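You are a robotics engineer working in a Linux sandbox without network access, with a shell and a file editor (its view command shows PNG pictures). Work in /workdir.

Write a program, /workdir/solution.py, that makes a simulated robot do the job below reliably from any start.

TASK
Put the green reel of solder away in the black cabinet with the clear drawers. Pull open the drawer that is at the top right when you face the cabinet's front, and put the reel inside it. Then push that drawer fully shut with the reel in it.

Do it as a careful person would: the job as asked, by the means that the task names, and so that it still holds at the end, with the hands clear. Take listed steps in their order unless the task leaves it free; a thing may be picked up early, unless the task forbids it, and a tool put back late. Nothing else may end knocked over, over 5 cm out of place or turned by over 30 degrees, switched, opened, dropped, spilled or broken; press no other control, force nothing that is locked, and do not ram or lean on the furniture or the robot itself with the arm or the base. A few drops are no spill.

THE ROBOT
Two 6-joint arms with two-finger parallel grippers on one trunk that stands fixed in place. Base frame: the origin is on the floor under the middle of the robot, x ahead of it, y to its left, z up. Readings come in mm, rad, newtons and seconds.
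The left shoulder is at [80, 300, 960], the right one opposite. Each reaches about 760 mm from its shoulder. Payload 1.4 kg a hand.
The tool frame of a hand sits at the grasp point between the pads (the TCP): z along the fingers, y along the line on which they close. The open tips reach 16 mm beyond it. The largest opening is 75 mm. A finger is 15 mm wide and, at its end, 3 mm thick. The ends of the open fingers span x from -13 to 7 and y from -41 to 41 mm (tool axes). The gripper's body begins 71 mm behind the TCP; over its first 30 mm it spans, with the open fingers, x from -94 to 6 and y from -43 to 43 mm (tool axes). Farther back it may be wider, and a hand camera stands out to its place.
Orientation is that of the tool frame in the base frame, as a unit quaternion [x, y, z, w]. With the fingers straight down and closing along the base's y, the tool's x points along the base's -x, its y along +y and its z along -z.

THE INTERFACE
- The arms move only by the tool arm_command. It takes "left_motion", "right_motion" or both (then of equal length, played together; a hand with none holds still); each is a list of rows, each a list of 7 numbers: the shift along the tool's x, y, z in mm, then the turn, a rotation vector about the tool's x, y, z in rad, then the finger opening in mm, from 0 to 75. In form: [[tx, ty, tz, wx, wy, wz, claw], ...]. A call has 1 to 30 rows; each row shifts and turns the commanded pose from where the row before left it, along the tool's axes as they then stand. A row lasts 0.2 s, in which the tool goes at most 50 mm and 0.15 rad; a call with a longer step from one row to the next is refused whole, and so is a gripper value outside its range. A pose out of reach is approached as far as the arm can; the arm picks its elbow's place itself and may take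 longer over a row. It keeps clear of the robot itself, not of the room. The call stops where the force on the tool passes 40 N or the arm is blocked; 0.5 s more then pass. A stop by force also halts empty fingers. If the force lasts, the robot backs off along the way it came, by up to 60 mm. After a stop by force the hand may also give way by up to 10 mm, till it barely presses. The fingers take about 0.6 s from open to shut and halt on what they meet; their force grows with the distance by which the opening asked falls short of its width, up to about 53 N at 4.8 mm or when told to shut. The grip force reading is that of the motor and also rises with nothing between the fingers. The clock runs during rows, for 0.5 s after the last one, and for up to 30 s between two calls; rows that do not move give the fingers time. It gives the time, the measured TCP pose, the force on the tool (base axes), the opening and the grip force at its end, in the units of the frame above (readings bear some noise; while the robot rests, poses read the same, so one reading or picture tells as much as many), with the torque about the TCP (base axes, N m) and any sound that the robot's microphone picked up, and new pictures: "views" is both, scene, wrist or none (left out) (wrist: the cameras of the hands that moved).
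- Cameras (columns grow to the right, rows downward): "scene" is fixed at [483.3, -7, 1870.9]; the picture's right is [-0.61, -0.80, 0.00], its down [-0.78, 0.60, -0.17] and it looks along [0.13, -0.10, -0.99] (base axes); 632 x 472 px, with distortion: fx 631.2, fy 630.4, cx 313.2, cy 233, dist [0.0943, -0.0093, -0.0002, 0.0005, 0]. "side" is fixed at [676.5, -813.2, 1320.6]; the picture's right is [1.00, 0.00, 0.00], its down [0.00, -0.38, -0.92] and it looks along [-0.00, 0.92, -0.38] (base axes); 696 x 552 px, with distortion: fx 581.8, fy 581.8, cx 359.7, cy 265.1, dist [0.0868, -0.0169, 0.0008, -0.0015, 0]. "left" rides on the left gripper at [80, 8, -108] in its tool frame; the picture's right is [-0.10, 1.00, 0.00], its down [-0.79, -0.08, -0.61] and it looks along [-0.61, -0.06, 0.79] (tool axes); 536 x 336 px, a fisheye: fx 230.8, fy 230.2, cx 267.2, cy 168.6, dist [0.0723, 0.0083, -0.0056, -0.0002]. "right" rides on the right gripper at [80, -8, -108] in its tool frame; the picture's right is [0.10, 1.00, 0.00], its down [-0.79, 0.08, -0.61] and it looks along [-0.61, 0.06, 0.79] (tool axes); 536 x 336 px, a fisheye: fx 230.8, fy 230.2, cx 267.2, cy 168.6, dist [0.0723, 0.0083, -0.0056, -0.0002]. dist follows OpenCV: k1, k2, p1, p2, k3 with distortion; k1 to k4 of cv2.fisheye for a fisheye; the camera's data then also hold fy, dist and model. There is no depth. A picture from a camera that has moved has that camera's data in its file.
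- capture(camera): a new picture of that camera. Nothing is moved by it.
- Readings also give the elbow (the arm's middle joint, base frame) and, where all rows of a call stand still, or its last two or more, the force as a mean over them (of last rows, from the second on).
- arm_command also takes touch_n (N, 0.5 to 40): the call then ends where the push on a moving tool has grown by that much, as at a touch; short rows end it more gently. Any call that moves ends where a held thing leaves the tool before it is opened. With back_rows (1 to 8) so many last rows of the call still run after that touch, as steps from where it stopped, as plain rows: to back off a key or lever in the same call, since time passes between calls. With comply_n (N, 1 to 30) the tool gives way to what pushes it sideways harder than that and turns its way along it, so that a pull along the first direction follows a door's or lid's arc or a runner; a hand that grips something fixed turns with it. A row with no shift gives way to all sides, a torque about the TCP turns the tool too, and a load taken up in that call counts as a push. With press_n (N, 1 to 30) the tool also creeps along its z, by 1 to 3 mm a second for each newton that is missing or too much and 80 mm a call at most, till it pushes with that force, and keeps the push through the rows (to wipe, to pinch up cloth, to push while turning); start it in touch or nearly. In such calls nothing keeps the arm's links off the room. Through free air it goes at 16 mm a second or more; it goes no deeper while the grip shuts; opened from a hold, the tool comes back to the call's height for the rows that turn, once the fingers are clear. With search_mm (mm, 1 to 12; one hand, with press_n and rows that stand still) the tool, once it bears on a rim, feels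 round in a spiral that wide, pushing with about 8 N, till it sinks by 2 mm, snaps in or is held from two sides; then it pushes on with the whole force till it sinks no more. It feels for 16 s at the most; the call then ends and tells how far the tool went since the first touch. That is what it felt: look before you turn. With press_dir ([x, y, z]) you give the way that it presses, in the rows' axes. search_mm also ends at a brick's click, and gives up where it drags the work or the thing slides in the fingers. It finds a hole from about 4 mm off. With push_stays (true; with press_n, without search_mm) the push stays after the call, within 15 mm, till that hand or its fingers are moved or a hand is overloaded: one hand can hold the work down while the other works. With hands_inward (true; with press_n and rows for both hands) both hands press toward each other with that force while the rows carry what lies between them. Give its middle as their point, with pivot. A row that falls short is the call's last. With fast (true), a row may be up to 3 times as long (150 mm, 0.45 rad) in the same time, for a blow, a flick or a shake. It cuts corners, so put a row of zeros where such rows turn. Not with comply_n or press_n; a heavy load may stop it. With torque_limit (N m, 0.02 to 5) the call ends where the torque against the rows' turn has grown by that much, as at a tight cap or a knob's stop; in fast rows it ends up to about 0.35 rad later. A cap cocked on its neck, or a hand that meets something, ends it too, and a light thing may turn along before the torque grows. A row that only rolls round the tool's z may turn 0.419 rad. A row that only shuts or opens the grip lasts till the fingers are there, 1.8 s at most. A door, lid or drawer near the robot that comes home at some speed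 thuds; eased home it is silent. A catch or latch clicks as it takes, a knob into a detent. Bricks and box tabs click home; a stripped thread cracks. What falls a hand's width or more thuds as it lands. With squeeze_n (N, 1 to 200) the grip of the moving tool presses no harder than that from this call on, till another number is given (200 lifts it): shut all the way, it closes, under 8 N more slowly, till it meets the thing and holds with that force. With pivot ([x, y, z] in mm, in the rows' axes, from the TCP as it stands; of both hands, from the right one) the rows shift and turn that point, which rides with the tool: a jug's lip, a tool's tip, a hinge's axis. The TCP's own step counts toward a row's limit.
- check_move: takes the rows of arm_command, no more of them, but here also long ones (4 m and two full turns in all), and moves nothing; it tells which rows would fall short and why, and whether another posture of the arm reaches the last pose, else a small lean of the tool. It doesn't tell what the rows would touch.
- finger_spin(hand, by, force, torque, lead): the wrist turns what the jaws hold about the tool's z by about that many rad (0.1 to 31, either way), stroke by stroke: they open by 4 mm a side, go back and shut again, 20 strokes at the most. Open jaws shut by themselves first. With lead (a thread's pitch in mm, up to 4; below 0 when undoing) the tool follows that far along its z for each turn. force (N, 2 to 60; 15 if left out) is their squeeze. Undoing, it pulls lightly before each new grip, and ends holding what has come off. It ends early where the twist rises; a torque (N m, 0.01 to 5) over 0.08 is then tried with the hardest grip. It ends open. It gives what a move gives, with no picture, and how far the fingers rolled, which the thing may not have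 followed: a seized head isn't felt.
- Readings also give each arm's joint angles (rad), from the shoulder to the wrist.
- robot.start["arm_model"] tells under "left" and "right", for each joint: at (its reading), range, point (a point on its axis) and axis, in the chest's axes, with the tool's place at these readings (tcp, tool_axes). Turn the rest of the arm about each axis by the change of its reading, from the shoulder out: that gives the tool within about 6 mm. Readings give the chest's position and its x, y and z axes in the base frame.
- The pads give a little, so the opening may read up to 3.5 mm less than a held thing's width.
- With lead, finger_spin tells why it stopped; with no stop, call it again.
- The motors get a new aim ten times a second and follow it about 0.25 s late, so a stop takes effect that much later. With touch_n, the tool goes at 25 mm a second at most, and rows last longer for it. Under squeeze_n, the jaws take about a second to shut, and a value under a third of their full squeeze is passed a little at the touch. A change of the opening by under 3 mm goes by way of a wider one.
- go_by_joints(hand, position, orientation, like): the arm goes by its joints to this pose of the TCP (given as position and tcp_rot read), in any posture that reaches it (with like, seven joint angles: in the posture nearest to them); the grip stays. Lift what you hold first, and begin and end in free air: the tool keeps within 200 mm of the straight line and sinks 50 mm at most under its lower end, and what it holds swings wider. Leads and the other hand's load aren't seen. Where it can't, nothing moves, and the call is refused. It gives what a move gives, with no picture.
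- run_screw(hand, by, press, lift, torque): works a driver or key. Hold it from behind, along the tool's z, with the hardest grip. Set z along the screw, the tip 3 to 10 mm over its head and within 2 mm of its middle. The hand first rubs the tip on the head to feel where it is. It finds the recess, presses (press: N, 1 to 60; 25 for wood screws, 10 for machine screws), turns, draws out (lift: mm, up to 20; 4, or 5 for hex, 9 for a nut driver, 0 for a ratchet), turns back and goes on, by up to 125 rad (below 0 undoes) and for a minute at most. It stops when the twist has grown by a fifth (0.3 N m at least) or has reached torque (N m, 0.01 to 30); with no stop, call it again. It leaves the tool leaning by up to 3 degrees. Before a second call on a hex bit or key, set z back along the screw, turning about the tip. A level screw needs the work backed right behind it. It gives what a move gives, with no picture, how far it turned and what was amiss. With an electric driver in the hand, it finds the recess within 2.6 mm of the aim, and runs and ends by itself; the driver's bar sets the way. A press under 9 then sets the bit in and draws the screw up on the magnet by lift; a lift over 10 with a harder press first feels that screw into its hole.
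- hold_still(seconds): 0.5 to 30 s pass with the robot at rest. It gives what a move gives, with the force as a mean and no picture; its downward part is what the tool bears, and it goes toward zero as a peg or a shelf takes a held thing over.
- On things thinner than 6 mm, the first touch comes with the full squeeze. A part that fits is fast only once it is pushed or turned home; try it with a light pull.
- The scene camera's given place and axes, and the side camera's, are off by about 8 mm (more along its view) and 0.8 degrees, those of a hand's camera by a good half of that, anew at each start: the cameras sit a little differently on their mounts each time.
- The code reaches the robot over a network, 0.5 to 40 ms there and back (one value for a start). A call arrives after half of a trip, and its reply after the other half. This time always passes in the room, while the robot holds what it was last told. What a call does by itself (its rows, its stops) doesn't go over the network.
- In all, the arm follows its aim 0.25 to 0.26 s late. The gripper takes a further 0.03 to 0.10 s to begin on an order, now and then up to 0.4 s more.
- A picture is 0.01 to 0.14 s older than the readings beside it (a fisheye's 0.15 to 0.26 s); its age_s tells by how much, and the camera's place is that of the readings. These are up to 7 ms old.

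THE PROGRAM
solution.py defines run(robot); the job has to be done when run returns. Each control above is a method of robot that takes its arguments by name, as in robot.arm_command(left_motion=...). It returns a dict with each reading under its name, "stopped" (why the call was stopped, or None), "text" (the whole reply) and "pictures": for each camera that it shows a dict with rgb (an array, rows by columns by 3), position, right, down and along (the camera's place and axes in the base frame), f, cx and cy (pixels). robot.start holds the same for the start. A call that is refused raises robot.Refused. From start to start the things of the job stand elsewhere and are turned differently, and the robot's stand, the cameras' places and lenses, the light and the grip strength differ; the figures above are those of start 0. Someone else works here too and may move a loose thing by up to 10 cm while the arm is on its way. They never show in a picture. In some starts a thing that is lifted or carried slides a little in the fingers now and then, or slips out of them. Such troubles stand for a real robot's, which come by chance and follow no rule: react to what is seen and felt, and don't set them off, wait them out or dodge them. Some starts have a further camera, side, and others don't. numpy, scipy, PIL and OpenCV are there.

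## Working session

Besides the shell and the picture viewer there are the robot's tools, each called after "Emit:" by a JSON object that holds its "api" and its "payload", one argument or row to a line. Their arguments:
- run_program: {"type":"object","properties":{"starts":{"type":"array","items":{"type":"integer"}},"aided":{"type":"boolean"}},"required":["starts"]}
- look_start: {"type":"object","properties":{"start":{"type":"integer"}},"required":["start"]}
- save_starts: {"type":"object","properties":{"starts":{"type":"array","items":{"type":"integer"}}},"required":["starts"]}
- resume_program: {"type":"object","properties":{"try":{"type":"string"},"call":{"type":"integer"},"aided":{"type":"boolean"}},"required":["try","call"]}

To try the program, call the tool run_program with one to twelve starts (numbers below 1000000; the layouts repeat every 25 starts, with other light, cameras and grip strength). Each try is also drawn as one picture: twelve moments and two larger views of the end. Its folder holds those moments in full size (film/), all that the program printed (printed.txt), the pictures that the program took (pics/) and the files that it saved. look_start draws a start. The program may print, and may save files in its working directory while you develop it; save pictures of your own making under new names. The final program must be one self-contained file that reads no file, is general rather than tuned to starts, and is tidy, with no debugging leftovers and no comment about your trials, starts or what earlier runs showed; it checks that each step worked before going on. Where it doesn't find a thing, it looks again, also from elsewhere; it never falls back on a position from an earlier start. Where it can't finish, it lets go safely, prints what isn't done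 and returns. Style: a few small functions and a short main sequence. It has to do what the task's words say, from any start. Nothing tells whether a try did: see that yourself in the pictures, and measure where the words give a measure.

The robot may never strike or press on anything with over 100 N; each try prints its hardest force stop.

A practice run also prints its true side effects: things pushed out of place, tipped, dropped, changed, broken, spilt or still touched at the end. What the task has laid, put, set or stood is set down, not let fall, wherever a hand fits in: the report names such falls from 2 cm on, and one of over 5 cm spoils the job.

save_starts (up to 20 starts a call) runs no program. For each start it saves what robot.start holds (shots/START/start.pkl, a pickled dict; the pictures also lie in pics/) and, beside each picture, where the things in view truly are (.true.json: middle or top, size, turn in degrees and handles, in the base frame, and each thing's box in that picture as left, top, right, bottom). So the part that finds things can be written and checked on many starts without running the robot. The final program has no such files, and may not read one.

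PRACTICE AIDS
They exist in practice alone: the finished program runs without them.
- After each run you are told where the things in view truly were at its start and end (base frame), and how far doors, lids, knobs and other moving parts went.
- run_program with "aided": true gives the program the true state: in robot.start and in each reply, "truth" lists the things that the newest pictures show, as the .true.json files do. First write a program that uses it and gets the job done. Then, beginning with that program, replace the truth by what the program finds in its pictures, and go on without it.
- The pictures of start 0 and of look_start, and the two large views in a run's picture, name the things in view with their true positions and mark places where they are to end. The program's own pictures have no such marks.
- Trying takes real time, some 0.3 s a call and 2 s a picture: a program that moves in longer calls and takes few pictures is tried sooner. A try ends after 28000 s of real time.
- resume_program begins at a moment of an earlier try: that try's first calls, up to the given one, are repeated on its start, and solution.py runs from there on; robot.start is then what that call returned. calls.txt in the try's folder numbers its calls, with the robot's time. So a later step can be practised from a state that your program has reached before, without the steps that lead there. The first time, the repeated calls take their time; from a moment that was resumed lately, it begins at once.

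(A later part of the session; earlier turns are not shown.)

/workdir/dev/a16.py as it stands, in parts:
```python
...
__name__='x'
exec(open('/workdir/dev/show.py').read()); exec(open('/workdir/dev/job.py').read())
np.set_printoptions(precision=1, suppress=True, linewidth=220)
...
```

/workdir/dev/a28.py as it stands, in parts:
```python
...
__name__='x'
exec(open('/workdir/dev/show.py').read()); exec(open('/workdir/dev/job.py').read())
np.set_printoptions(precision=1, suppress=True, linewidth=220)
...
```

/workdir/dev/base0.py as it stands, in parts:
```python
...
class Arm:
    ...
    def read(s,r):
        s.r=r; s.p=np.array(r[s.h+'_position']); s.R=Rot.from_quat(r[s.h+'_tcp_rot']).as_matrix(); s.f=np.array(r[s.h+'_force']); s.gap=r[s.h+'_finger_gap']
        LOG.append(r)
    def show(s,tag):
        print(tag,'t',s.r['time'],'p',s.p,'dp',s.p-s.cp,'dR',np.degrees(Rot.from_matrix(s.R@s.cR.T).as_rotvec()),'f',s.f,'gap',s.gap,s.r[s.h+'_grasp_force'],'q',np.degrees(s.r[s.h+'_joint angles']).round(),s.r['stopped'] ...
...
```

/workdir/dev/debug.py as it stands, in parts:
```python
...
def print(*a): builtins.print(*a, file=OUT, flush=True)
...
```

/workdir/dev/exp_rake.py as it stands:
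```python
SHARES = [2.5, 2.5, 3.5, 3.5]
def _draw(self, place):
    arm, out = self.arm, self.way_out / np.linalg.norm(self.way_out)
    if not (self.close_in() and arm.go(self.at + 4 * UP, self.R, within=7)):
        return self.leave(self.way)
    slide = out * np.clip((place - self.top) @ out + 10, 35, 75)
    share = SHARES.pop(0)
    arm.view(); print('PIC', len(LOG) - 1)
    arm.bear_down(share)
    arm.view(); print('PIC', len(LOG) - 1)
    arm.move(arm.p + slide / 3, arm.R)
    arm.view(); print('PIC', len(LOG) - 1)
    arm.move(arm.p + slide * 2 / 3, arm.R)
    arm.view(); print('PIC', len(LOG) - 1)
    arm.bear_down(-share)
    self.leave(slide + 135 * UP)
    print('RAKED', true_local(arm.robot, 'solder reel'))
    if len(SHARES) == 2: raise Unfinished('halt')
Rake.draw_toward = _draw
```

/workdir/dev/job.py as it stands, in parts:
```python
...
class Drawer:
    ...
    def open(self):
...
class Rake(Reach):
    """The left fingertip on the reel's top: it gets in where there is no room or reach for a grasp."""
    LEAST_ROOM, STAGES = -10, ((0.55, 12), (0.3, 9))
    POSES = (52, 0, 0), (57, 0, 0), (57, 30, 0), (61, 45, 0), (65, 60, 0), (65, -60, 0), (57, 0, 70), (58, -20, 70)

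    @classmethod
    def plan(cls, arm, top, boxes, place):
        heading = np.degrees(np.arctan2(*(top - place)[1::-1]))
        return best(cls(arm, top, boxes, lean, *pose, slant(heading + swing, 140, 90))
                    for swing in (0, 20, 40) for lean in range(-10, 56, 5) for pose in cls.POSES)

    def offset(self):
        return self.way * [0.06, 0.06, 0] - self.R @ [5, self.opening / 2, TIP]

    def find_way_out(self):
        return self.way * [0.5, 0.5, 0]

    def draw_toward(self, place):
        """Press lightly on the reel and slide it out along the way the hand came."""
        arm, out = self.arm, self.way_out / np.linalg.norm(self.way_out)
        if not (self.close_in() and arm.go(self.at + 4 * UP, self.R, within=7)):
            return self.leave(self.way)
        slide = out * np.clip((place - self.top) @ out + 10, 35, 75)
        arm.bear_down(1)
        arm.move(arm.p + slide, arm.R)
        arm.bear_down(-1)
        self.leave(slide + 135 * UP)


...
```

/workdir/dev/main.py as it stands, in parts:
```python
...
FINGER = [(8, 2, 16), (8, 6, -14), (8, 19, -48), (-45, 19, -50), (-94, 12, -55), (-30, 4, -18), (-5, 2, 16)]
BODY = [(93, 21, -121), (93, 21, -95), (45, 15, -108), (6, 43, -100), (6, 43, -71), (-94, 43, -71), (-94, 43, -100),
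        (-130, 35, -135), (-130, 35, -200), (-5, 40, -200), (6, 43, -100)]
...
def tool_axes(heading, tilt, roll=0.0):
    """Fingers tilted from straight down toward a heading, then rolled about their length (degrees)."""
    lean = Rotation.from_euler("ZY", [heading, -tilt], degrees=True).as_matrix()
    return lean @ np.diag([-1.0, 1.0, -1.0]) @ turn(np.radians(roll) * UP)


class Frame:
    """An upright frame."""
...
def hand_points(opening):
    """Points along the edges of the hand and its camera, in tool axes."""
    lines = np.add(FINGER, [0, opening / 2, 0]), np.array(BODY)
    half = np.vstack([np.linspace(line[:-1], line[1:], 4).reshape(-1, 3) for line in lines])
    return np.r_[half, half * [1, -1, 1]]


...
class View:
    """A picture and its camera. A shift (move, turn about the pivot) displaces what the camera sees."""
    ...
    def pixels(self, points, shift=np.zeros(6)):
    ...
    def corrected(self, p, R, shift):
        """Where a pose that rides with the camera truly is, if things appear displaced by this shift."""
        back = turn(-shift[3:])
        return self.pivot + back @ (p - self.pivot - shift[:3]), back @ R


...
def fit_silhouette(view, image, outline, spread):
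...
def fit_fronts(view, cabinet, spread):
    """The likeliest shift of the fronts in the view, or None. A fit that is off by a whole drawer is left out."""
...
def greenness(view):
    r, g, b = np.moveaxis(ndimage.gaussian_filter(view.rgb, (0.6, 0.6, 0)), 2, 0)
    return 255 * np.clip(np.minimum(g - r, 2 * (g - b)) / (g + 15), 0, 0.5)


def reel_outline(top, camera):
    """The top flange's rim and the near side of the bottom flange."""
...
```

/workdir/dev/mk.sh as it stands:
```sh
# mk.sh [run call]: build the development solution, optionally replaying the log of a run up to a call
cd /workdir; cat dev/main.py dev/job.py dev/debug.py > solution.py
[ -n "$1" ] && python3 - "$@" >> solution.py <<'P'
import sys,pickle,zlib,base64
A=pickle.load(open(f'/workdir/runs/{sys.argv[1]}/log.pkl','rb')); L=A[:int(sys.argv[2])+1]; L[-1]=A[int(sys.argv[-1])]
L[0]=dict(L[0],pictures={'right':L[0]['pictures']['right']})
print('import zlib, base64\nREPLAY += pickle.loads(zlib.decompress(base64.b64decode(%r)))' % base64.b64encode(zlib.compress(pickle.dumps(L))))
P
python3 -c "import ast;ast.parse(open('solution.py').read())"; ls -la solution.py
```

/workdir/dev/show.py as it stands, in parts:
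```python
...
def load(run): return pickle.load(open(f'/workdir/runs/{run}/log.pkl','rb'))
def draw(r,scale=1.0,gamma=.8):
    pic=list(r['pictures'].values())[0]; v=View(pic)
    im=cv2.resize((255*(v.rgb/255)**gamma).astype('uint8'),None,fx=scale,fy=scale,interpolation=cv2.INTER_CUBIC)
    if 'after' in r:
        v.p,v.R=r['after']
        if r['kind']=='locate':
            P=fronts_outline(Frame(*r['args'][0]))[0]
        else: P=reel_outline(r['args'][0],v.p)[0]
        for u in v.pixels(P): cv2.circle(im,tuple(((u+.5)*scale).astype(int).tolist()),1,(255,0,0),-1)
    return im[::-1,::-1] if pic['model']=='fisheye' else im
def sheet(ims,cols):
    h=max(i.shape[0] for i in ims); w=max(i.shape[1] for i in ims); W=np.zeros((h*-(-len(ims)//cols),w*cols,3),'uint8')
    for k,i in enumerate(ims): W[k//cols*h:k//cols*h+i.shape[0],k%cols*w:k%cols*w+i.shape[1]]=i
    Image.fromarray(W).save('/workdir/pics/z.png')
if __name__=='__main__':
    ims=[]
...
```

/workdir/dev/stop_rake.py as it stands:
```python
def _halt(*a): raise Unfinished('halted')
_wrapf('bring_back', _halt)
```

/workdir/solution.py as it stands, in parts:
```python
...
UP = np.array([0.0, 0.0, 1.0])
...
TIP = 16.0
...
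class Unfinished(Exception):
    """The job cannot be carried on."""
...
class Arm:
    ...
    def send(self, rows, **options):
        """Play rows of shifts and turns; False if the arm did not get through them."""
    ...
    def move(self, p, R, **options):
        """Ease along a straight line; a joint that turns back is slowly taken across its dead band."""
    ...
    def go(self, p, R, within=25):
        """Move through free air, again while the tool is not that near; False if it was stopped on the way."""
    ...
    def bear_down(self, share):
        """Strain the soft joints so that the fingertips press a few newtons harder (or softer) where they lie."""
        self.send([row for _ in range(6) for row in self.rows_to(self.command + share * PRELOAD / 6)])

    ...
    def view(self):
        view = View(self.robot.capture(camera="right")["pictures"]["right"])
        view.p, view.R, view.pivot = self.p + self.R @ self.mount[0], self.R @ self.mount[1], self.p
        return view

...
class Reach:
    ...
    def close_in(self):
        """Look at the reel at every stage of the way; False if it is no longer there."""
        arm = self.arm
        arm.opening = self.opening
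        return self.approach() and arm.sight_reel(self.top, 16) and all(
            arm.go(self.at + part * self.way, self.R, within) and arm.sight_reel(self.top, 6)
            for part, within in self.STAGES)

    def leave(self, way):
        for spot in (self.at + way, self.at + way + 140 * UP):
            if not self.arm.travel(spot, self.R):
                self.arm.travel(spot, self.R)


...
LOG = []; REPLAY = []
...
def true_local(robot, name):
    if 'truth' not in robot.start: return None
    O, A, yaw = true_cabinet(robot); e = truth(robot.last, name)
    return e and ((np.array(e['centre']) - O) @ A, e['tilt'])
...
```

View /workdir/pics/z.png

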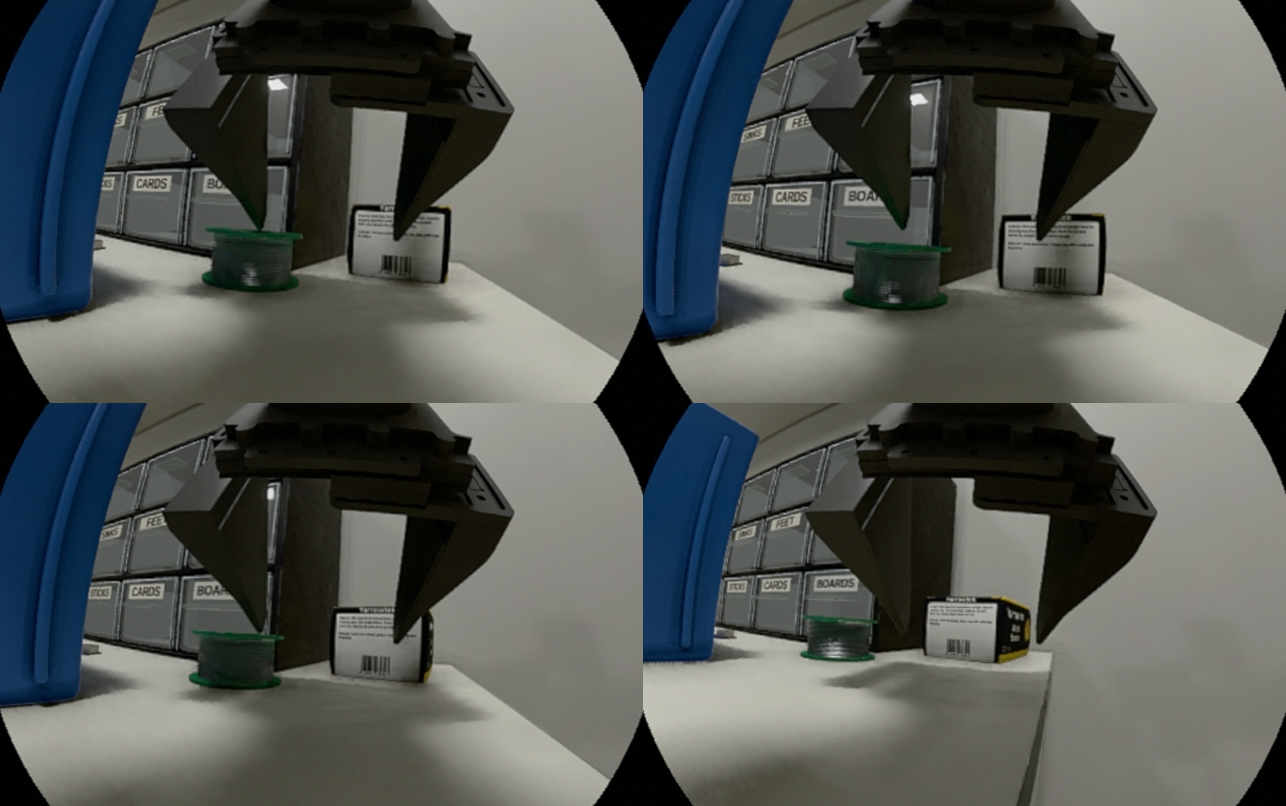

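```bash
cd /workdir; cat > dev/a32.py <<'E'
exec(open('/workdir/dev/show.py').read().split("if __name__")[0])
np.set_printoptions(precision=1,suppress=True)
L=load('030_start13')
print([r['text'] for r in L if 'blocked' in r.get('text','')][0][:600])
cab=Frame(np.array([787,-73,935.5]),0)
for i in (57,60,62,64,80,82,84):
    r=L[i]
    if 'view' not in r: continue
    v=View(r['pictures']['right']); v.p,v.R=r['view']; v.pivot=r['hand'][0]
    c=[t for t in r['truth'] if t['name']=='solder reel'][0]['centre']; top=np.array(c)+[0,0,14]
    sh=fit_fronts(v,cab,np.repeat([15,.04],3))
    if sh is None: print(i,'none'); continue
    p,R=v.corrected(*r['hand'],sh); v.p,v.R=v.corrected(v.p,v.R,sh); v.pivot=p
    sh,share=fit_silhouette(v,greenness(v),reel_outline(top,v.p),np.repeat([4,.004],3))
    p,R=v.corrected(p,R,sh); cp,cR=v.corrected(v.p,v.R,sh)
    print(i,round(share,2),'tilt',np.degrees(np.arccos(-R[2,2])).round(1),'roll',np.degrees(np.arctan2(R[2,1],-R[2,0])).round(1),'lens over bench',(cp[2]-740).round(1),'tip-top',p+R@[5,35,16]-top, 'model low', ((hand_points(70)@R.T+p)[:,2].min()-740).round(1))
E
python3 dev/a32.py; cat dev/a26.py
```

```text
time: 230.1
left_position: [398.4, 300.4, 884.8]
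left_tcp_rot: [0.001, 1.0, -0.003, 0.003]
left_force: [0.2, -0.7, 0.7]
left_torque: [0.01, 0.0, -0.01]
left_finger_gap: 74.9
left_grasp_force: 0.0
left_joint angles: [-0.003, 0.468, 0.0, 1.627, 1.044, 1.566, -0.005]
left_elbow: [196.7, 300.6, 1197.0]
right_position: [752.3, -160.7, 768.8]
right_tcp_rot: [-0.094, 0.874, 0.083, 0.47]
right_force: [8.5, 1.2, -1.4]
right_torque: [0.03, 0.03, 0.01]
right_finger_gap: 69.8
right_grasp_force: 0.1
right_joint angles: [0.178, 1.461, 0.0, 0.559, 0.129, 1.484, 0.01]
right_elbow: [337.9, -249.2, 990.3]
right
57 0.75 tilt 57.1 roll 2.5 lens over bench 53.9 tip-top [-10.5 -47.2  20.9] model low 33.3
60 0.75 tilt 57.8 roll 0.8 lens over bench 34.1 tip-top [-4.2 -7.9  2. ] model low 14.0
62 0.79 tilt 60.9 roll 2.1 lens over bench 32.2 tip-top [ 4.2 -1.4  8.8] model low 12.1
64 0.77 tilt 58.7 roll 2.2 lens over bench 31.0 tip-top [ -6.5 -21.7   2. ] model low 10.6
80 none
82 0.82 tilt 61.1 roll 1.6 lens over bench 31.1 tip-top [ 3.9 -3.7  7.8] model low 11.2
84 0.88 tilt 58.7 roll 1.8 lens over bench 31.4 tip-top [ -6.7 -21.8   2.1] model low 11.2
import sys,time
args=sys.argv[1:]; sys.argv=['x','g']
exec(open('/workdir/dev/a16.py').read())
rob=R_(); rob.start=pickle.load(open('/workdir/shots/0/start.pkl','rb')); arm=Arm(rob)
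arm.error=np.array([-15.,0,10]),turn(np.radians([0,-2,0])); arm.joints=arm.inverse(PARKING,tool_axes(0,50),arm.joints)
spot_bin=lambda s,z:[(Frame(cab.at(-247.5,23,BENCH_Z),cab.yaw),[120,78,125])]
for a in args:
    cab={'A':Frame(np.array([787,-73,935.5]),0),'B':Frame(np.array([787,-173,935.5]),0),'C':Frame(np.array([717,-113,935.5]),-45)}[a]; print(a); place=cab.at(-108,-112,BENCH_Z+REEL_H)
    for X in (-47,-70,-95):
        row=''
        for Y in (-15,-35,-55,-80,-120,-165):
            top=cab.at(X,Y,BENCH_Z+REEL_H); b=obstacles(None,cab); t0=time.process_time()
            g=Grasp.plan(arm,top,b+[(Frame(cab.at(-72, 0, 0), cab.yaw), [78, 53, 40])]) or Rake.plan(arm,top,b,place)
            if not g: row+=' '*14+'----'+' '*14; continue
            up=g.at+g.way+140*UP
            row+=f' {type(g).__name__[0]}{min(g.room(g.way),g.room(g.way_out)):3.0f} l{(np.degrees(np.arctan2(g.R[1,2],g.R[0,2]))-arm.bearing(top)):3.0f} t{np.degrees(np.arccos(-g.R[2,2])):.0f}/{np.degrees(np.arctan2(g.R[2,1],-g.R[2,0])):3.0f} o{g.opening:2} w{np.degrees(np.arctan2(-g.way[1],-g.way[0]))-cab.yaw:3.0f} {np.degrees(arm.elbow(g.at,g.R)):2.0f}'
        print(f'{X:4}',row,round(time.process_time()-t0),flush=True)
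```

```bash
cd /workdir; python3 - <<'E'
import re
s=open('dev/main.py').read()
s=s.replace("BODY = [(93, 21, -121), (93, 21, -95), (45, 15, -108),","BODY = [(112, 23, -121), (108, 23, -95), (45, 15, -108),")
open('dev/main.py','w').write(s)
s=open('dev/job.py').read()
s=s.replace("POSES = (52, 0, 0), (57, 0, 0), (57, 30, 0), (61, 45, 0), (65, 60, 0), (65, -60, 0), (57, 0, 70), (58, -20, 70)",
 "POSES = (52, 0, 0), (52, 0, 70), (55, -20, 70), (59, -35, 70), (64, -50, 70), (70, -70, 70), (63, 60, 0), (63, -60, 0), (70, 80, 0)")
open('dev/job.py','w').write(s)
E
cat > dev/a33.py <<'E'
exec(open('/workdir/dev/main.py').read()); exec(open('/workdir/dev/job.py').read())
for t,r,o in Rake.POSES:
    print(t,r,o,[round(((np.r_[BODY,np.multiply(BODY,[1,-1,1])]-[5,o/2,16])@tool_axes(0,t+w,r).T)[:,2].min()+28) for w in (0,4)])
E
python3 dev/a33.py; cat dev/a16.py | head -20; time python3 dev/a26.py A B
```

```text
52 0 0 [15, 5]
52 0 70 [15, 5]
55 -20 70 [16, 6]
59 -35 70 [19, 9]
64 -50 70 [25, 17]
70 -70 70 [43, 36]
63 60 0 [15, 6]
63 -60 0 [15, 6]
70 80 0 [18, 11]
import sys,glob,time
__name__='x'
exec(open('/workdir/dev/show.py').read()); exec(open('/workdir/dev/job.py').read())
np.set_printoptions(precision=1, suppress=True, linewidth=220)
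class R_: pass
import json
def things(n): return {t['name']:t for t in (lambda j: j if isinstance(j,list) else j.get('things',j))(json.load(open(f'/workdir/shots/{n}/pics/000_scene.true.json')))}
def truecab(T):
    t=T['top right small parts cabinet drawer']
    yaw=np.degrees(np.arctan2(-t['axis'][1], -t['axis'][0])); axes = turn(np.radians(yaw) * UP)
    return Frame(np.array(t['handles'][0]) + axes @ [10, 0, -5.5], yaw)
if sys.argv[1]=='fp':
    res=[]
    for n in range(100):
        v=View(pickle.load(open(f'/workdir/shots/{n}/start.pkl','rb'))['pictures']['scene'])
        r = np.hypot(*np.mgrid[-48:49:CELL, -48:49:CELL]); disc, ring = (r > 12) & (r < 26), (r > 38) & (r < 48)
        m = cv2.filter2D(from_above(v, greenness(v), 768), -1, disc / disc.sum() - 3 * ring / ring.sum())
        b=np.unravel_index(m.argmax(),m.shape); m2=np.where(np.linalg.norm(BENCH-BENCH[b],axis=2)>45,m,0)
        res.append((m.max(),m2.max()))
    res=np.array(res); print(np.sort(res[:,0])[:10],np.sort(res[:,1])[-10:])
A
 -47  R -5 l  5 t64/-50 o70 w 98 38 R  0 l -5 t64/-50 o70 w 92 41 R  0 l-10 t64/-50 o70 w 83 43 R 19 l -5 t59/-35 o70 w 68 40 R 28 l  0 t59/-35 o70 w 33 49 R 44 l  0 t59/-35 o70 w -1 53 6
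 -70  R -8 l  5 t59/-35 o70 w109 40 R  1 l 50 t70/-70 o70 w 64 38 R 18 l 50 t70/-70 o70 w 56 44 R 30 l 45 t70/-70 o70 w 60 57 G 19 l  0 t52/  0 o70 w  9 43 G 60 l  0 t52/ -0 o70 w  5 47 1
 -95  R-10 l 55 t70/-70 o70 w 82 38 R  2 l 50 t70/-70 o70 w100 53 R 18 l 30 t63/ 60 o 0 w 77 46 R 25 l 10 t52/  0 o70 w 88 51 G 21 l 20 t52/ -0 o70 w 30 54 G 59 l  0 t47/  0 o70 w  6 53 1
B
 -47  R -5 l 10 t64/-50 o70 w 98 54 R 13 l 15 t59/-35 o70 w 92 39 R 12 l  5 t59/-35 o70 w 83 47 R 30 l  5 t55/-20 o70 w 68 37 R 28 l  0 t59/-35 o70 w 33 54 R 41 l  0 t59/-35 o70 w -1 54 5
 -70  R -8 l 15 t59/-35 o70 w109 53 R  2 l 10 t52/  0 o70 w104 36 R 10 l 20 t55/-20 o70 w 96 39 R 27 l 10 t52/ -0 o70 w 80 44 G 20 l 10 t52/  0 o70 w 11 47 G 49 l  0 t52/ -0 o70 w -3 49 1
 -95               ----               R -3 l 55 t70/-70 o70 w 80 57 R  8 l 35 t63/ 60 o 0 w 77 48 R 25 l 20 t52/ -0 o70 w 88 50 G 18 l 15 t47/ -0 o70 w 16 51 G 50 l -0 t47/ -0 o70 w -3 54 1
real	1m46.878s
user	1m47.023s
sys	0m0.044s
```

```bash
cd /workdir; sed -i 's/SHARES = .*/SHARES = [1.3, 1.3, 3.5, 3.5]/' dev/exp_rake.py; sh dev/mk.sh 028_start13 49 49 && cat dev/stop_rake.py dev/exp_rake.py >> solution.py
```

```text
-rw-r--r-- 1 agent agent 3714399 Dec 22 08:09 solution.py
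```

Emit:
{"api": "resume_program", "payload": {
  "try": "028_start13",
  "call": 61,
  "aided": true
}}

```text
start 13: the program ran to its end; ended at 305 s after 42 calls; force stops 0; side effects: none; picture: runs/031_start13/film.png
truly, at the start (base frame, mm): top right small parts cabinet drawer middle [860.0, -73.0, 925.0], slid to 0.0 (shut 0.0, open 125.0); solder reel middle [669.0, -181.0, 754.0], turned 168.0 degrees; top right small parts cabinet drawer inside top [862.0, -73.0, 906.0], turned -90.0 degrees; tester's TEST key middle [474.0, 357.0, 764.0], slid to -0.0 (shut 0.0, open 2.0); cell tester's contact clip middle [465.0, 383.0, 770.0], turned to -0.0 degrees (shut 0.0, open 100.0); cell tester middle [495.0, 380.0, 754.0], turned -96.0 degrees; pencil middle [270.0, 250.0, 744.0], turned -90.0 degrees; steel parts dish middle [520.0, 200.0, 761.0], turned -90.0 degrees; rechargeable cell middle [488.0, 475.0, 742.0], turned -66.0 degrees; rechargeable cell middle [529.0, 448.0, 742.0], turned -116.0 degrees; insulating tape middle [445.0, 90.0, 749.0], turned -90.0 degrees; small circuit board middle [450.0, 520.0, 744.0], turned -83.0 degrees; cross screwdriver middle [660.0, 330.0, 755.0], turned -6.0 degrees; cell charger's contact clip middle [600.0, 475.0, 770.0], turned to -0.0 degrees (shut 0.0, open 100.0); small circuit board middle [542.0, 518.0, 744.0], turned -89.0 degrees; pliers middle [658.0, 178.0, 748.0], turned -81.0 degrees
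truly, at the end (base frame, mm): top right small parts cabinet drawer middle [860.0, -73.0, 925.0], slid to -0.0 (shut 0.0, open 125.0); solder reel middle [740.0, -127.0, 754.0], turned 174.0 degrees; top right small parts cabinet drawer inside top [862.0, -73.0, 906.0], turned -90.0 degrees; tester's TEST key middle [474.0, 357.0, 764.0], slid to -0.0 (shut 0.0, open 2.0); cell tester's contact clip middle [465.0, 383.0, 770.0], turned to -0.0 degrees (shut 0.0, open 100.0); cell tester middle [495.0, 380.0, 754.0], turned -96.0 degrees; pencil middle [270.0, 250.0, 744.0], turned -90.0 degrees; steel parts dish middle [520.0, 200.0, 761.0], turned -90.0 degrees; rechargeable cell middle [488.0, 475.0, 742.0], turned -66.0 degrees; rechargeable cell middle [529.0, 448.0, 742.0], turned -116.0 degrees; insulating tape middle [445.0, 90.0, 749.0], turned -90.0 degrees; small circuit board middle [450.0, 520.0, 744.0], turned -83.0 degrees; cross screwdriver middle [660.0, 330.0, 755.0], turned -6.0 degrees; cell charger's contact clip middle [600.0, 475.0, 770.0], turned to -0.0 degrees (shut 0.0, open 100.0); small circuit board middle [542.0, 518.0, 744.0], turned -89.0 degrees; pliers middle [658.0, 178.0, 748.0], turned -81.0 degrees
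truly, parts that move: top right small parts cabinet drawer slides from 0 (shut) to 125 (open) mm: 0 at the start, 0 to 0 on the way, -0 at the end; tester's TEST key slides from 0 (shut) to 2 (open) mm: -0 at the start, -0 to -0 on the way, -0 at the end; cell tester's contact clip turns from 0 (shut) to 100 (open) degrees: -0 at the start, -0 to -0 on the way, -0 at the end; cell charger's contact clip turns from 0 (shut) to 100 (open) degrees: -0 at the start, -0 to -0 on the way, -0 at the end; middle right small parts cabinet drawer slides from 0 (shut) to 125 (open) mm: 0 at the start, 0 to 0 on the way, 0 at the end; bottom right small parts cabinet drawer slides from 0 (shut) to 125 (open) mm: 0 at the start, 0 to 0 on the way, 0 at the end; bottom third small parts cabinet drawer slides from 0 (shut) to 125 (open) mm: 0 at the start, 0 to 0 on the way, 0 at the end
```

```bash
cd /workdir; R=031_start13; awk '/PLAN.*Rake/{c++} c>=1' runs/$R/out.txt | cut -c1-230 | grep -v '^reel' | head -40; P=$(grep PIC runs/$R/out.txt | head -4 | awk '{print $2}' | paste -sd,); python3 dev/show.py 2 1.0 $R:$P
```

```text
PLAN ('Rake', array([18.9, 59. ]), -35, 70, array([ -31.8, -136.3,   90. ]), 6, 6, 44)
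 t211.1 p [ 702.3 -309.5 1028.1] [20. 59.] e39 miss [ 0.9 -5.1 -2.9] lag [ 0.7 -1.5  4.  -3.1  0.8  0.1] f [-13.   0.  -3.] gap 69.8 | -0.0 ([741, -125, 754], 0) 
 t215.6 p [ 703.6 -304.5  891.6] [19. 60.] e66 miss [ 2.2 -0.1  0.6] lag [0.1 0.5 0.6 0.3 0.5 0.2] f [-1. -1.  2.] gap 69.8 | -0.0 ([741, -125, 754], 0) 
 t219.7 p [ 716.1 -243.2  851.4] [19. 59.] e59 miss [ 0.3 -0.3  1. ] lag [ 0.2  0.9 -0.1 -1.1  0.2  0.7] f [-7. -1.  1.] gap 69.8 | -0.0 ([741, -125, 754], 0) 
 t223.0 p [ 723.3 -208.8  827.7] [19. 59.] e52 miss [-0.4  0.1 -0.3] lag [ 0.1  0.9 -1.   0.8  0.5 -0.1] f [-7. -2.  2.] gap 69.8 | -0.0 ([741, -125, 754], 0) 
 t226.5 p [ 734.5 -168.3  807.3] [19. 59.] e34 miss [ 1.2 -0.3  2.3] lag [ 0.1  0.5  0.5 -0.1  0.3 -0. ] f [-10.  -3.   3.] gap 69.8 | -0.0 ([741, -125, 754], 0) 
PIC 59
 t228.2 p [ 734.2 -167.7  806.1] [19. 59.] e34 miss [0.9 0.3 1.1] lag [ 0.   2.5  0.7  4.5 -0.2 -0. ] f [-6. -2.  6.] gap 69.6 | -0.0 ([741, -125, 754], 0) 
BORE (1.3,)
PIC 61
 t231.3 p [ 728.6 -182.1  806.6] [20. 60.] e44 miss [0.1 9.9 0.5] lag [-0.8  0.5  2.   4.3  0.3 -0.7] f [12.  4.  1.] gap 69.9 | -0.0 ([740, -125, 754], 0) 
PIC 63
 t234.7 p [ 701.9 -228.6  779. ] [21. 56.] e58 miss [-15.3   2.2 -27.6] lag [-1.1 -0.6  0.9  2.2  0.7 -0.4] f [ 6.  2. -1.] gap 70.0 | -0.0 ([740, -127, 754], 0) 
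PIC 65
 t236.5 p [ 709.3 -237.2  791.9] [19. 57.] e58 miss [ -7.9  -6.4 -14.7] lag [-0.5 -1.4 -0.6 -0.6 -0.2 -0.2] f [-5. -0. -1.] gap 70.0 | -0.0 ([740, -127, 754], 0) 
BORE (-1.3,)
 t241.1 p [ 719.4 -241.2  945.3] [18. 60.] e47 miss [ 3.1 -0.2  9.3] lag [-0.5 -1.1 -0.8  0.6 -0.1 -0.1] f [ 1.  0. -2.] gap 70.0 | -0.0 ([740, -127, 754], 0) 
 t245.6 p [ 716.  -242.1 1075.9] [19. 70.] e39 miss [-0.3 -1.1 -0.1] lag [-0.1 -0.7 -0.4  0.1 -0.4  0.4] f [ 2.  1. -1.] gap 70.0 | -0.0 ([740, -127, 754], 0) 
RAKED (array([ -47. ,  -54. , -181.5]), 0)
 t251.9 p [ 429.8 -398.2 1045.3] [ 0. 51.] e109 miss [-0.2  1.8  0.3] lag [-0.1 -0.2 -0.3  1.3  0.2 -0.2] f [ 3. -0.  1.] gap 70.0 | -0.0 ([740, -127, 754], 0) 
FOUND [ -49.9  -52.  -167.5] true (array([ -47. ,  -54. , -181.5]), 0)
PLAN ('Rake', array([ 8.9, 55. ]), -20, 70, array([ -29., -137.,   90.]), 9, 9, 36)
 t261.4 p [ 694.2 -316.1 1023.1] [ 9. 59.] e43 miss [-1.4 -4.5 -1.7] lag [ 0.6  0.4  0.3 -0.6 -0.2 -0.7] f [-8. -1. -2.] gap 70.0 | -0.0 ([740, -127, 754], 0) 
 t265.8 p [ 697.9 -311.8  885.8] [ 9. 56.] e62 miss [ 2.3 -0.2  1. ] lag [0.1 0.5 0.4 0.4 0.3 0.3] f [ 1. -1.  2.] gap 70.0 | -0.0 ([740, -127, 754], 0) 
 t269.9 p [ 708.1 -250.8  844.3] [ 9. 55.] e53 miss [-0.6 -0.9  0. ] lag [ 0.1  0.7 -0.  -1.2  0.3  0.6] f [-7. -2.  2.] gap 70.0 | -0.0 ([740, -127, 754], 0) 
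 t273.2 p [ 717.  -215.3  822.4] [ 9. 55.] e40 miss [1.1 0.4 0.6] lag [ 0.2  0.9 -0.8  1.1  0.6 -0.1] f [-9. -1.  2.] gap 70.0 | -0.0 ([740, -127, 754], 0) 
 t276.7 p [ 730.3 -173.7  803. ] [10. 59.] e25 miss [5.7 0.9 4.2] lag [ 0.1 -1.2  3.4 -1.  -0.1 -0.1] f [3. 0. 0.] gap 70.0 | -0.0 ([740, -127, 754], 0) 
 t279.4 p [ 722.3 -173.8  803.7] [10. 57.] e26 miss [-2.3  0.8  4.9] lag [-0.1  0.5 -1.5 -0.3 -0.3 -0.1] f [ 2.  0. -1.] gap 70.0 | -0.0 ([740, -127, 754], 0) 
PIC 80
 t281.2 p [ 716.9 -173.3  798.7] [10. 56.] e29 miss [-7.7  1.3 -0.1] lag [ 0.1  2.1 -1.5  4.3  0.  -0.2] f [-0. -1.  3.] gap 69.9 | -0.0 ([740, -127, 754], 0) 
BORE (1.3,)
PIC 82
 t284.3 p [ 716.2 -193.3  797.3] [10. 57.] e40 miss [ 4.5  4.5 -1.4] lag [-0.4  0.9  0.5  4.7 -0.2 -0.8] f [-7.  0.  3.] gap 69.9 | -0.0 ([740, -127, 754], 0) 
PIC 84
 t287.7 p [ 691.6 -235.6  770.4] [12. 53.] e53 miss [-14.2   6.6 -26.9] lag [-0.8 -1.   0.8  2.   1.2 -0.5] f [ 9.  2. -1.] gap 70.1 | -0.0 ([740, -127, 754], 0) 
PIC 86
 t289.6 p [ 700.7 -244.9  783.6] [11. 55.] e52 miss [ -5.1  -2.7 -13.7] lag [-0.1 -2.1 -0.2 -0.7  0.4  0. ] f [10.  1. -5.] gap 70.0 | -0.0 ([740, -127, 754], 0) 
BORE (-1.3,)
 t294.2 p [ 711.9 -248.9  937.7] [ 8. 59.] e40 miss [ 2.8 -0.9  7.9] lag [ 0.1 -2.4  0.9 -0.7  0.2  0.2] f [ 1.  0. -2.] gap 70.0 | -0.0 ([740, -127, 754], 0) 
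 t298.9 p [ 708.7 -249.3 1069.2] [ 9. 72.] e44 miss [-0.4 -1.3 -0.6] lag [-0.  -0.6 -1.1  0.7 -0.4  0.1] f [ 0. -0. -1.] gap 70.0 | -0.0 ([740, -127, 754], 0) 
```

View /workdir/pics/z.png

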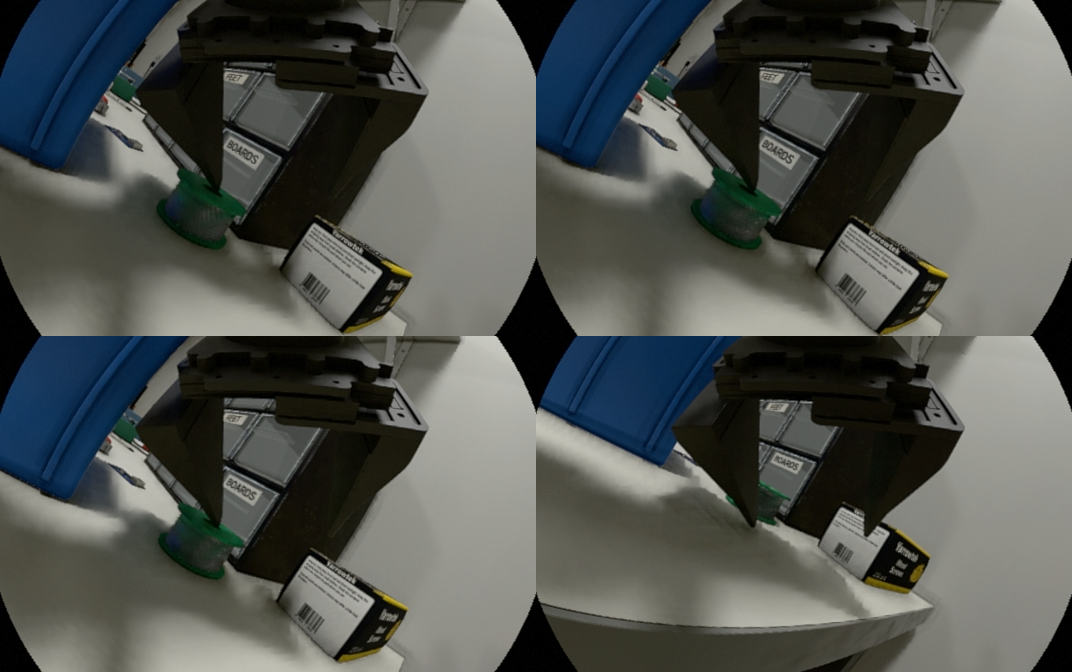

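```bash
cd /workdir; for R in 025_start24 026_start24 027_start13; do echo == $R; awk '/PLAN.*Rake/{c++} c==1' runs/$R/out.txt | cut -c1-200 | head -16 | tail -n +1 | grep -v '^reel' | sed -n '1p;5,11p'; done; sed -n '/class Rake/,/^def /p' dev/job_025.py
```

```text
== 025_start24
PLAN Rake (array([48.7, 63. ]), 60, array([ -92.4, -105.2,  135. ]), 7, 38)
 t142.3 p [ 663.6 -124.1  798.8] [49. 63.] e41 miss [ 0.3 -1.3 -1.2] lag [ 0.2  0.6 -0.8  1.1  0.3  0.2] f [-7. -0.  2.] gap 0.0 | 124.8 ([707, -107, 754], 0) 
 t145.6 p [686.7 -97.7 781.4] [45. 66.] e28 miss [3.1 2.  5.1] lag [-0.1  0.8 -0.4  0.7  0.1  0. ] f [-2. -1.  1.] gap 0.0 | 124.8 ([707, -107, 754], 0) 
 t149.2 p [ 657.3 -126.7  780.8] [50. 70.] e53 miss [13.1 17.9 10.5] lag [-1.2 -3.   2.   8.8  2.6 -2.3] f [-11.   2.   8.] gap 0.0 | 124.8 ([682, -127, 754], 0) 
 t152.6 p [ 634.7 -154.   774.1] [49. 60.] e56 miss [ -9.5  -9.4 -26.2] lag [-0.4 -4.8  1.9  7.3  2.3 -1.1] f [7. 2. 1.] gap 0.0 | 124.8 ([671, -146, 754], 0) 
 t155.7 p [ 635.1 -150.4  775.8] [49. 59.] e55 miss [ -9.1  -5.8 -24.5] lag [ 0.3 -2.7  0.2 -3.6 -1.5  0.9] f [-2. -0. -1.] gap 0.0 | 124.8 ([671, -146, 754], 0) 
 t158.9 p [ 638.7 -146.8  786.7] [49. 61.] e56 miss [ -5.5  -2.2 -13.6] lag [ 0.2 -1.3 -0.  -1.7 -1.   0.6] f [ 5. -0. -3.] gap 0.0 | 124.8 ([671, -146, 754], 0) 
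 t163.3 p [ 598.4 -195.9  907.5] [48. 63.] e73 miss [0.4 1.3 2.2] lag [-0.2 -0.5  0.6  0.4 -0.6 -0.3] f [ 5. -0. -2.] gap 0.0 | 124.8 ([671, -146, 754], 0) 
== 026_start24
PLAN Rake (array([48.7, 63. ]), 60, array([ -92.4, -105.2,  135. ]), 7, 38)
 t145.2 p [ 591.9 -203.5  901.2] [48. 63.] e86 miss [ 0.6  1.5 -4.1] lag [-0.4 -1.2  0.1  1.2 -0.6 -0.5] f [ 6.  1. -2.] gap 0.0 | 124.8 ([707, -107, 754], 0) 
 t149.9 p [ 589.9 -204.8 1045.8] [49. 63.] e67 miss [-1.4  0.2  0.5] lag [-0.1 -0.5 -0.7  0.3 -0.4 -0.4] f [ 0.  1. -2.] gap 0.0 | 124.8 ([707, -107, 754], 0) 
RAKED (array([ -80. ,  -34. , -181.5]), 0)
 t155.8 p [ 430.1 -401.4 1046.9] [ 0. 51.] e103 miss [ 0.1 -1.4  1.9] lag [ 0.4 -0.3 -0.   0.5  1.  -0.1] f [ 3. -2.  1.] gap 70.2 | 124.8 ([707, -107, 754], 0) 
 t161.5 p [ 528.3 -200.7 1035.1] [12. 29.] e41 miss [-1.2 -0.5 -4.2] lag [ 0.1  1.5 -2.5  1.5  0.1  0.5] f [-6. -2. -3.] gap 70.2 | 124.8 ([707, -107, 754], 0) 
FOUND [ -87.4  -35.  -167.5] true (array([ -80. ,  -34. , -181.5]), 0)
PLAN Grasp None
== 027_start13
PLAN Rake (array([33.6, 56. ]), -30, array([-116.6,  -77.5,  135. ]), -13, 40)
 t139.9 p [ 696.6 -164.8  819.8] [33. 57.] e58 miss [ 4.6 -5.8  5.6] lag [ 0.6  1.1 -0.8  1.5 -0.1 -0.5] f [-11.  -3.   3.] gap 0.0 | 104.8 ([741, -125, 754], 0) 
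 t142.5 p [ 696.4 -164.6  819.6] [33. 57.] e57 miss [ 4.4 -5.6  5.4] lag [ 0.6  0.8  0.2  0.4 -0.4 -0.7] f [-4. -3.  2.] gap 0.0 | 103.7 ([741, -125, 754], 0) 
 t146.0 p [ 733.1 -168.6  806.8] [29. 58.] e28 miss [ 15.5 -26.7  16.3] lag [ 2.1  1.6 -0.   2.2 -1.7 -0.6] f [ 8. -5.  4.] gap 0.0 | 67.0 ([741, -125, 754], 0) 
 t149.2 p [ 691. -109.  763.] [39. 52.] e32 miss [-26.6  32.9 -27.5] lag [-2.7  0.5 -3.3 -0.6  1.7  1.1] f [-2. -2.  2.] gap 0.0 | 62.0 ([741, -125, 754], 0) 
 t152.8 p [ 717.8 -133.5  793.9] [35. 56.] e27 miss [0.2 8.4 3.4] lag [-0.6 -0.   1.5 -1.   0.8  0.3] f [5. 1. 0.] gap 0.0 | 62.0 ([741, -125, 754], 0) 
 t156.6 p [ 660.7 -178.   759.3] [33. 59.] e75 miss [  4.5   6.9 -25.2] lag [-0.6 -4.6 -0.7  8.  -0.1  0.1] f [-10.   0.   4.] gap 0.0 | 62.0 ([741, -125, 754], 0) 
 t160.4 p [ 646.4 -185.1  812.5] [34. 53.] e75 miss [-14.3  -7.1 -21.8] lag [-0.1 -4.9 -4.4  8.9  0.1 -0.1] f [ 3.  1. -2.] gap 0.0 | 62.0 ([741, -125, 754], 0) 
class Rake(Reach):
    """Shut fingertips on the reel's top: they get in where there is no room or reach for a grasp."""
    OPENING, POINT, LEAST_ROOM = 0, np.array([5, 0, TIP]), -30
    POSES = (52, 0, 140), (56, -30, 140), (63, -60, 140), (56, 30, 140), (63, 60, 140)
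    STAGES = (0.5, 12), (0.22, 9)

    def draw_toward(self, place):
        """Press lightly on the reel and slide it out along the way the hand came."""
        out = self.way * [1, 1, 0] / np.hypot(*self.way[:2])
        if self.close_in() and self.arm.go(self.at + 6 * UP, self.R, within=7):
            self.at = self.at + out * np.clip((place - self.top) @ out, 30, 90)
            self.arm.move(self.at, self.R, press_n=6, press_dir=list(-UP @ self.R))
            self.arm.go(self.at + 30 * UP, self.R)
        self.leave(self.way * [0.5, 0.5, 1])


def stow_reel(arm, drawer, place):
```

```bash
cd /workdir; python3 - <<'E'
exec(open('/workdir/dev/show.py').read().split("if __name__")[0])
ims=[]
for run in ('023_start10','023_start13','024_start0'):
    L=load(run); I=[i for i,r in enumerate(L) if r.get('kind')=='reel'][:4]
    for i in I[1:4]:
        r=L[i]; v=View(r['pictures']['right']); v.p,v.R=r['after']; u=v.pixels(r['args'][0][None])[0].astype(int)
        im=(255*(v.rgb/255)**.6).astype('uint8'); im=np.pad(im,((60,60),(60,60),(0,0)))[u[1]:u[1]+120,u[0]:u[0]+120][::-1,::-1]
        ims.append(cv2.resize(im,None,fx=2.5,fy=2.5,interpolation=cv2.INTER_CUBIC))
sheet(ims[:6],3)
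E
```

```text
(no output)
```

View /workdir/pics/z.png

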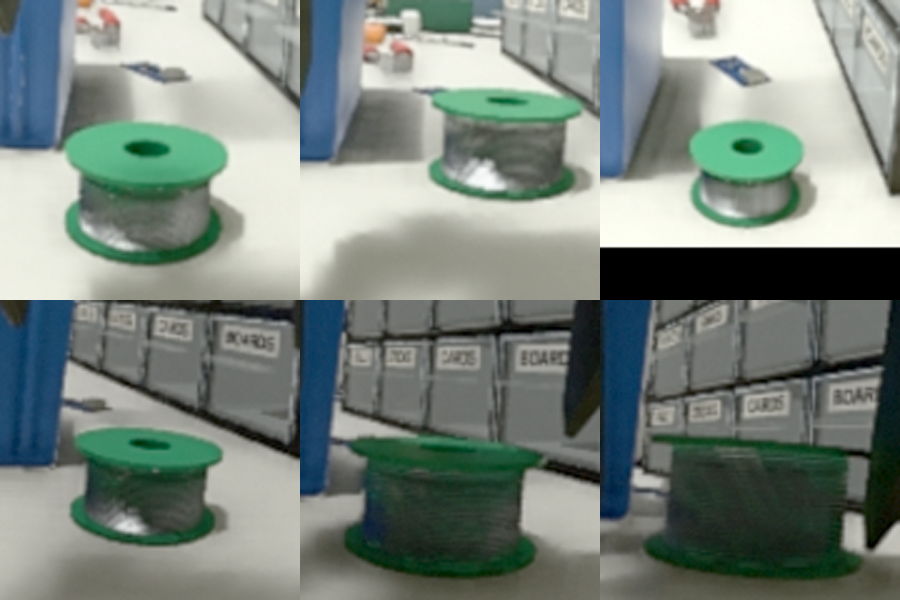

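```bash
cd /workdir; cat > dev/exp_rake.py <<'E'
MODES = ['bear', 'press', 'end']
Rake.offset = lambda self: self.way * [-0.04, -0.04, 0] - self.R @ [7, self.opening / 2 + 2, TIP]
Rake.POSES = (59, -35, 70), (64, -50, 70), (70, -70, 70)
def _draw(self, place):
    arm, out = self.arm, self.way_out / np.linalg.norm(self.way_out)
    if not (self.close_in() and arm.go(self.at + 4 * UP, self.R, within=7)):
        return self.leave(self.way)
    slide = out * np.clip((place - self.top) @ out + 10, 35, 75)
    mode = MODES.pop(0)
    if mode == 'bear':
        arm.bear_down(1.5)
        for k in range(4):
            arm.view(); print('PIC', len(LOG) - 1)
            arm.move(arm.p + slide * [0.15, 0.15, 0.2, 0.5][k], arm.R)
        arm.bear_down(-1.5)
    else:
        arm.send([np.zeros(6)] * 5, press_n=6, press_dir=list(-UP @ self.R), push_stays=True)
        arm.view(); print('PIC', len(LOG) - 1)
        arm.move(arm.p + slide, arm.R, press_n=6, press_dir=list(-UP @ self.R))
        arm.view(); print('PIC', len(LOG) - 1)
        arm.go(arm.p + 30 * UP, self.R)
    self.leave(slide + 135 * UP)
    print('RAKED', true_local(arm.robot, 'solder reel'))
    if len(MODES) == 1: raise Unfinished('halt')
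Rake.draw_toward = _draw
E
sh dev/mk.sh 028_start13 49 49 && cat dev/stop_rake.py dev/exp_rake.py >> solution.py
```

```text
-rw-r--r-- 1 agent agent 3714399 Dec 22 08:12 solution.py
```

Emit:
{"api": "resume_program", "payload": {
  "try": "028_start13",
  "call": 61,
  "aided": true
}}

```text
start 13: the program ran to its end; ended at 308 s after 42 calls; force stops 0; side effects: none; picture: runs/032_start13/film.png
truly, at the start (base frame, mm): top right small parts cabinet drawer middle [860.0, -73.0, 925.0], slid to 0.0 (shut 0.0, open 125.0); solder reel middle [669.0, -181.0, 754.0], turned 168.0 degrees; top right small parts cabinet drawer inside top [862.0, -73.0, 906.0], turned -90.0 degrees; tester's TEST key middle [474.0, 357.0, 764.0], slid to -0.0 (shut 0.0, open 2.0); cell tester's contact clip middle [465.0, 383.0, 770.0], turned to -0.0 degrees (shut 0.0, open 100.0); cell tester middle [495.0, 380.0, 754.0], turned -96.0 degrees; pencil middle [270.0, 250.0, 744.0], turned -90.0 degrees; steel parts dish middle [520.0, 200.0, 761.0], turned -90.0 degrees; rechargeable cell middle [488.0, 475.0, 742.0], turned -66.0 degrees; rechargeable cell middle [529.0, 448.0, 742.0], turned -116.0 degrees; insulating tape middle [445.0, 90.0, 749.0], turned -90.0 degrees; small circuit board middle [450.0, 520.0, 744.0], turned -83.0 degrees; cross screwdriver middle [660.0, 330.0, 755.0], turned -6.0 degrees; cell charger's contact clip middle [600.0, 475.0, 770.0], turned to -0.0 degrees (shut 0.0, open 100.0); small circuit board middle [542.0, 518.0, 744.0], turned -89.0 degrees; pliers middle [658.0, 178.0, 748.0], turned -81.0 degrees
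truly, at the end (base frame, mm): top right small parts cabinet drawer middle [860.0, -73.0, 925.0], slid to -0.0 (shut 0.0, open 125.0); solder reel middle [742.0, -178.0, 754.0], turned 173.0 degrees; top right small parts cabinet drawer inside top [862.0, -73.0, 906.0], turned -90.0 degrees; tester's TEST key middle [474.0, 357.0, 764.0], slid to -0.0 (shut 0.0, open 2.0); cell tester's contact clip middle [465.0, 383.0, 770.0], turned to -0.0 degrees (shut 0.0, open 100.0); cell tester middle [495.0, 380.0, 754.0], turned -96.0 degrees; pencil middle [270.0, 250.0, 744.0], turned -90.0 degrees; steel parts dish middle [520.0, 200.0, 761.0], turned -90.0 degrees; rechargeable cell middle [488.0, 475.0, 742.0], turned -66.0 degrees; rechargeable cell middle [529.0, 448.0, 742.0], turned -116.0 degrees; insulating tape middle [445.0, 90.0, 749.0], turned -90.0 degrees; small circuit board middle [450.0, 520.0, 744.0], turned -83.0 degrees; cross screwdriver middle [660.0, 330.0, 755.0], turned -6.0 degrees; cell charger's contact clip middle [600.0, 475.0, 770.0], turned to -0.0 degrees (shut 0.0, open 100.0); small circuit board middle [542.0, 518.0, 744.0], turned -89.0 degrees; pliers middle [658.0, 178.0, 748.0], turned -81.0 degrees
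truly, parts that move: top right small parts cabinet drawer slides from 0 (shut) to 125 (open) mm: 0 at the start, 0 to 0 on the way, -0 at the end; tester's TEST key slides from 0 (shut) to 2 (open) mm: -0 at the start, -0 to -0 on the way, -0 at the end; cell tester's contact clip turns from 0 (shut) to 100 (open) degrees: -0 at the start, -0 to -0 on the way, -0 at the end; cell charger's contact clip turns from 0 (shut) to 100 (open) degrees: -0 at the start, -0 to -0 on the way, -0 at the end; middle right small parts cabinet drawer slides from 0 (shut) to 125 (open) mm: 0 at the start, 0 to 0 on the way, 0 at the end; bottom right small parts cabinet drawer slides from 0 (shut) to 125 (open) mm: 0 at the start, 0 to 0 on the way, 0 at the end; middle third small parts cabinet drawer slides from 0 (shut) to 125 (open) mm: 0 at the start, 0 to 0 on the way, 0 at the end; bottom third small parts cabinet drawer slides from 0 (shut) to 125 (open) mm: 0 at the start, 0 to 0 on the way, 0 at the end
```

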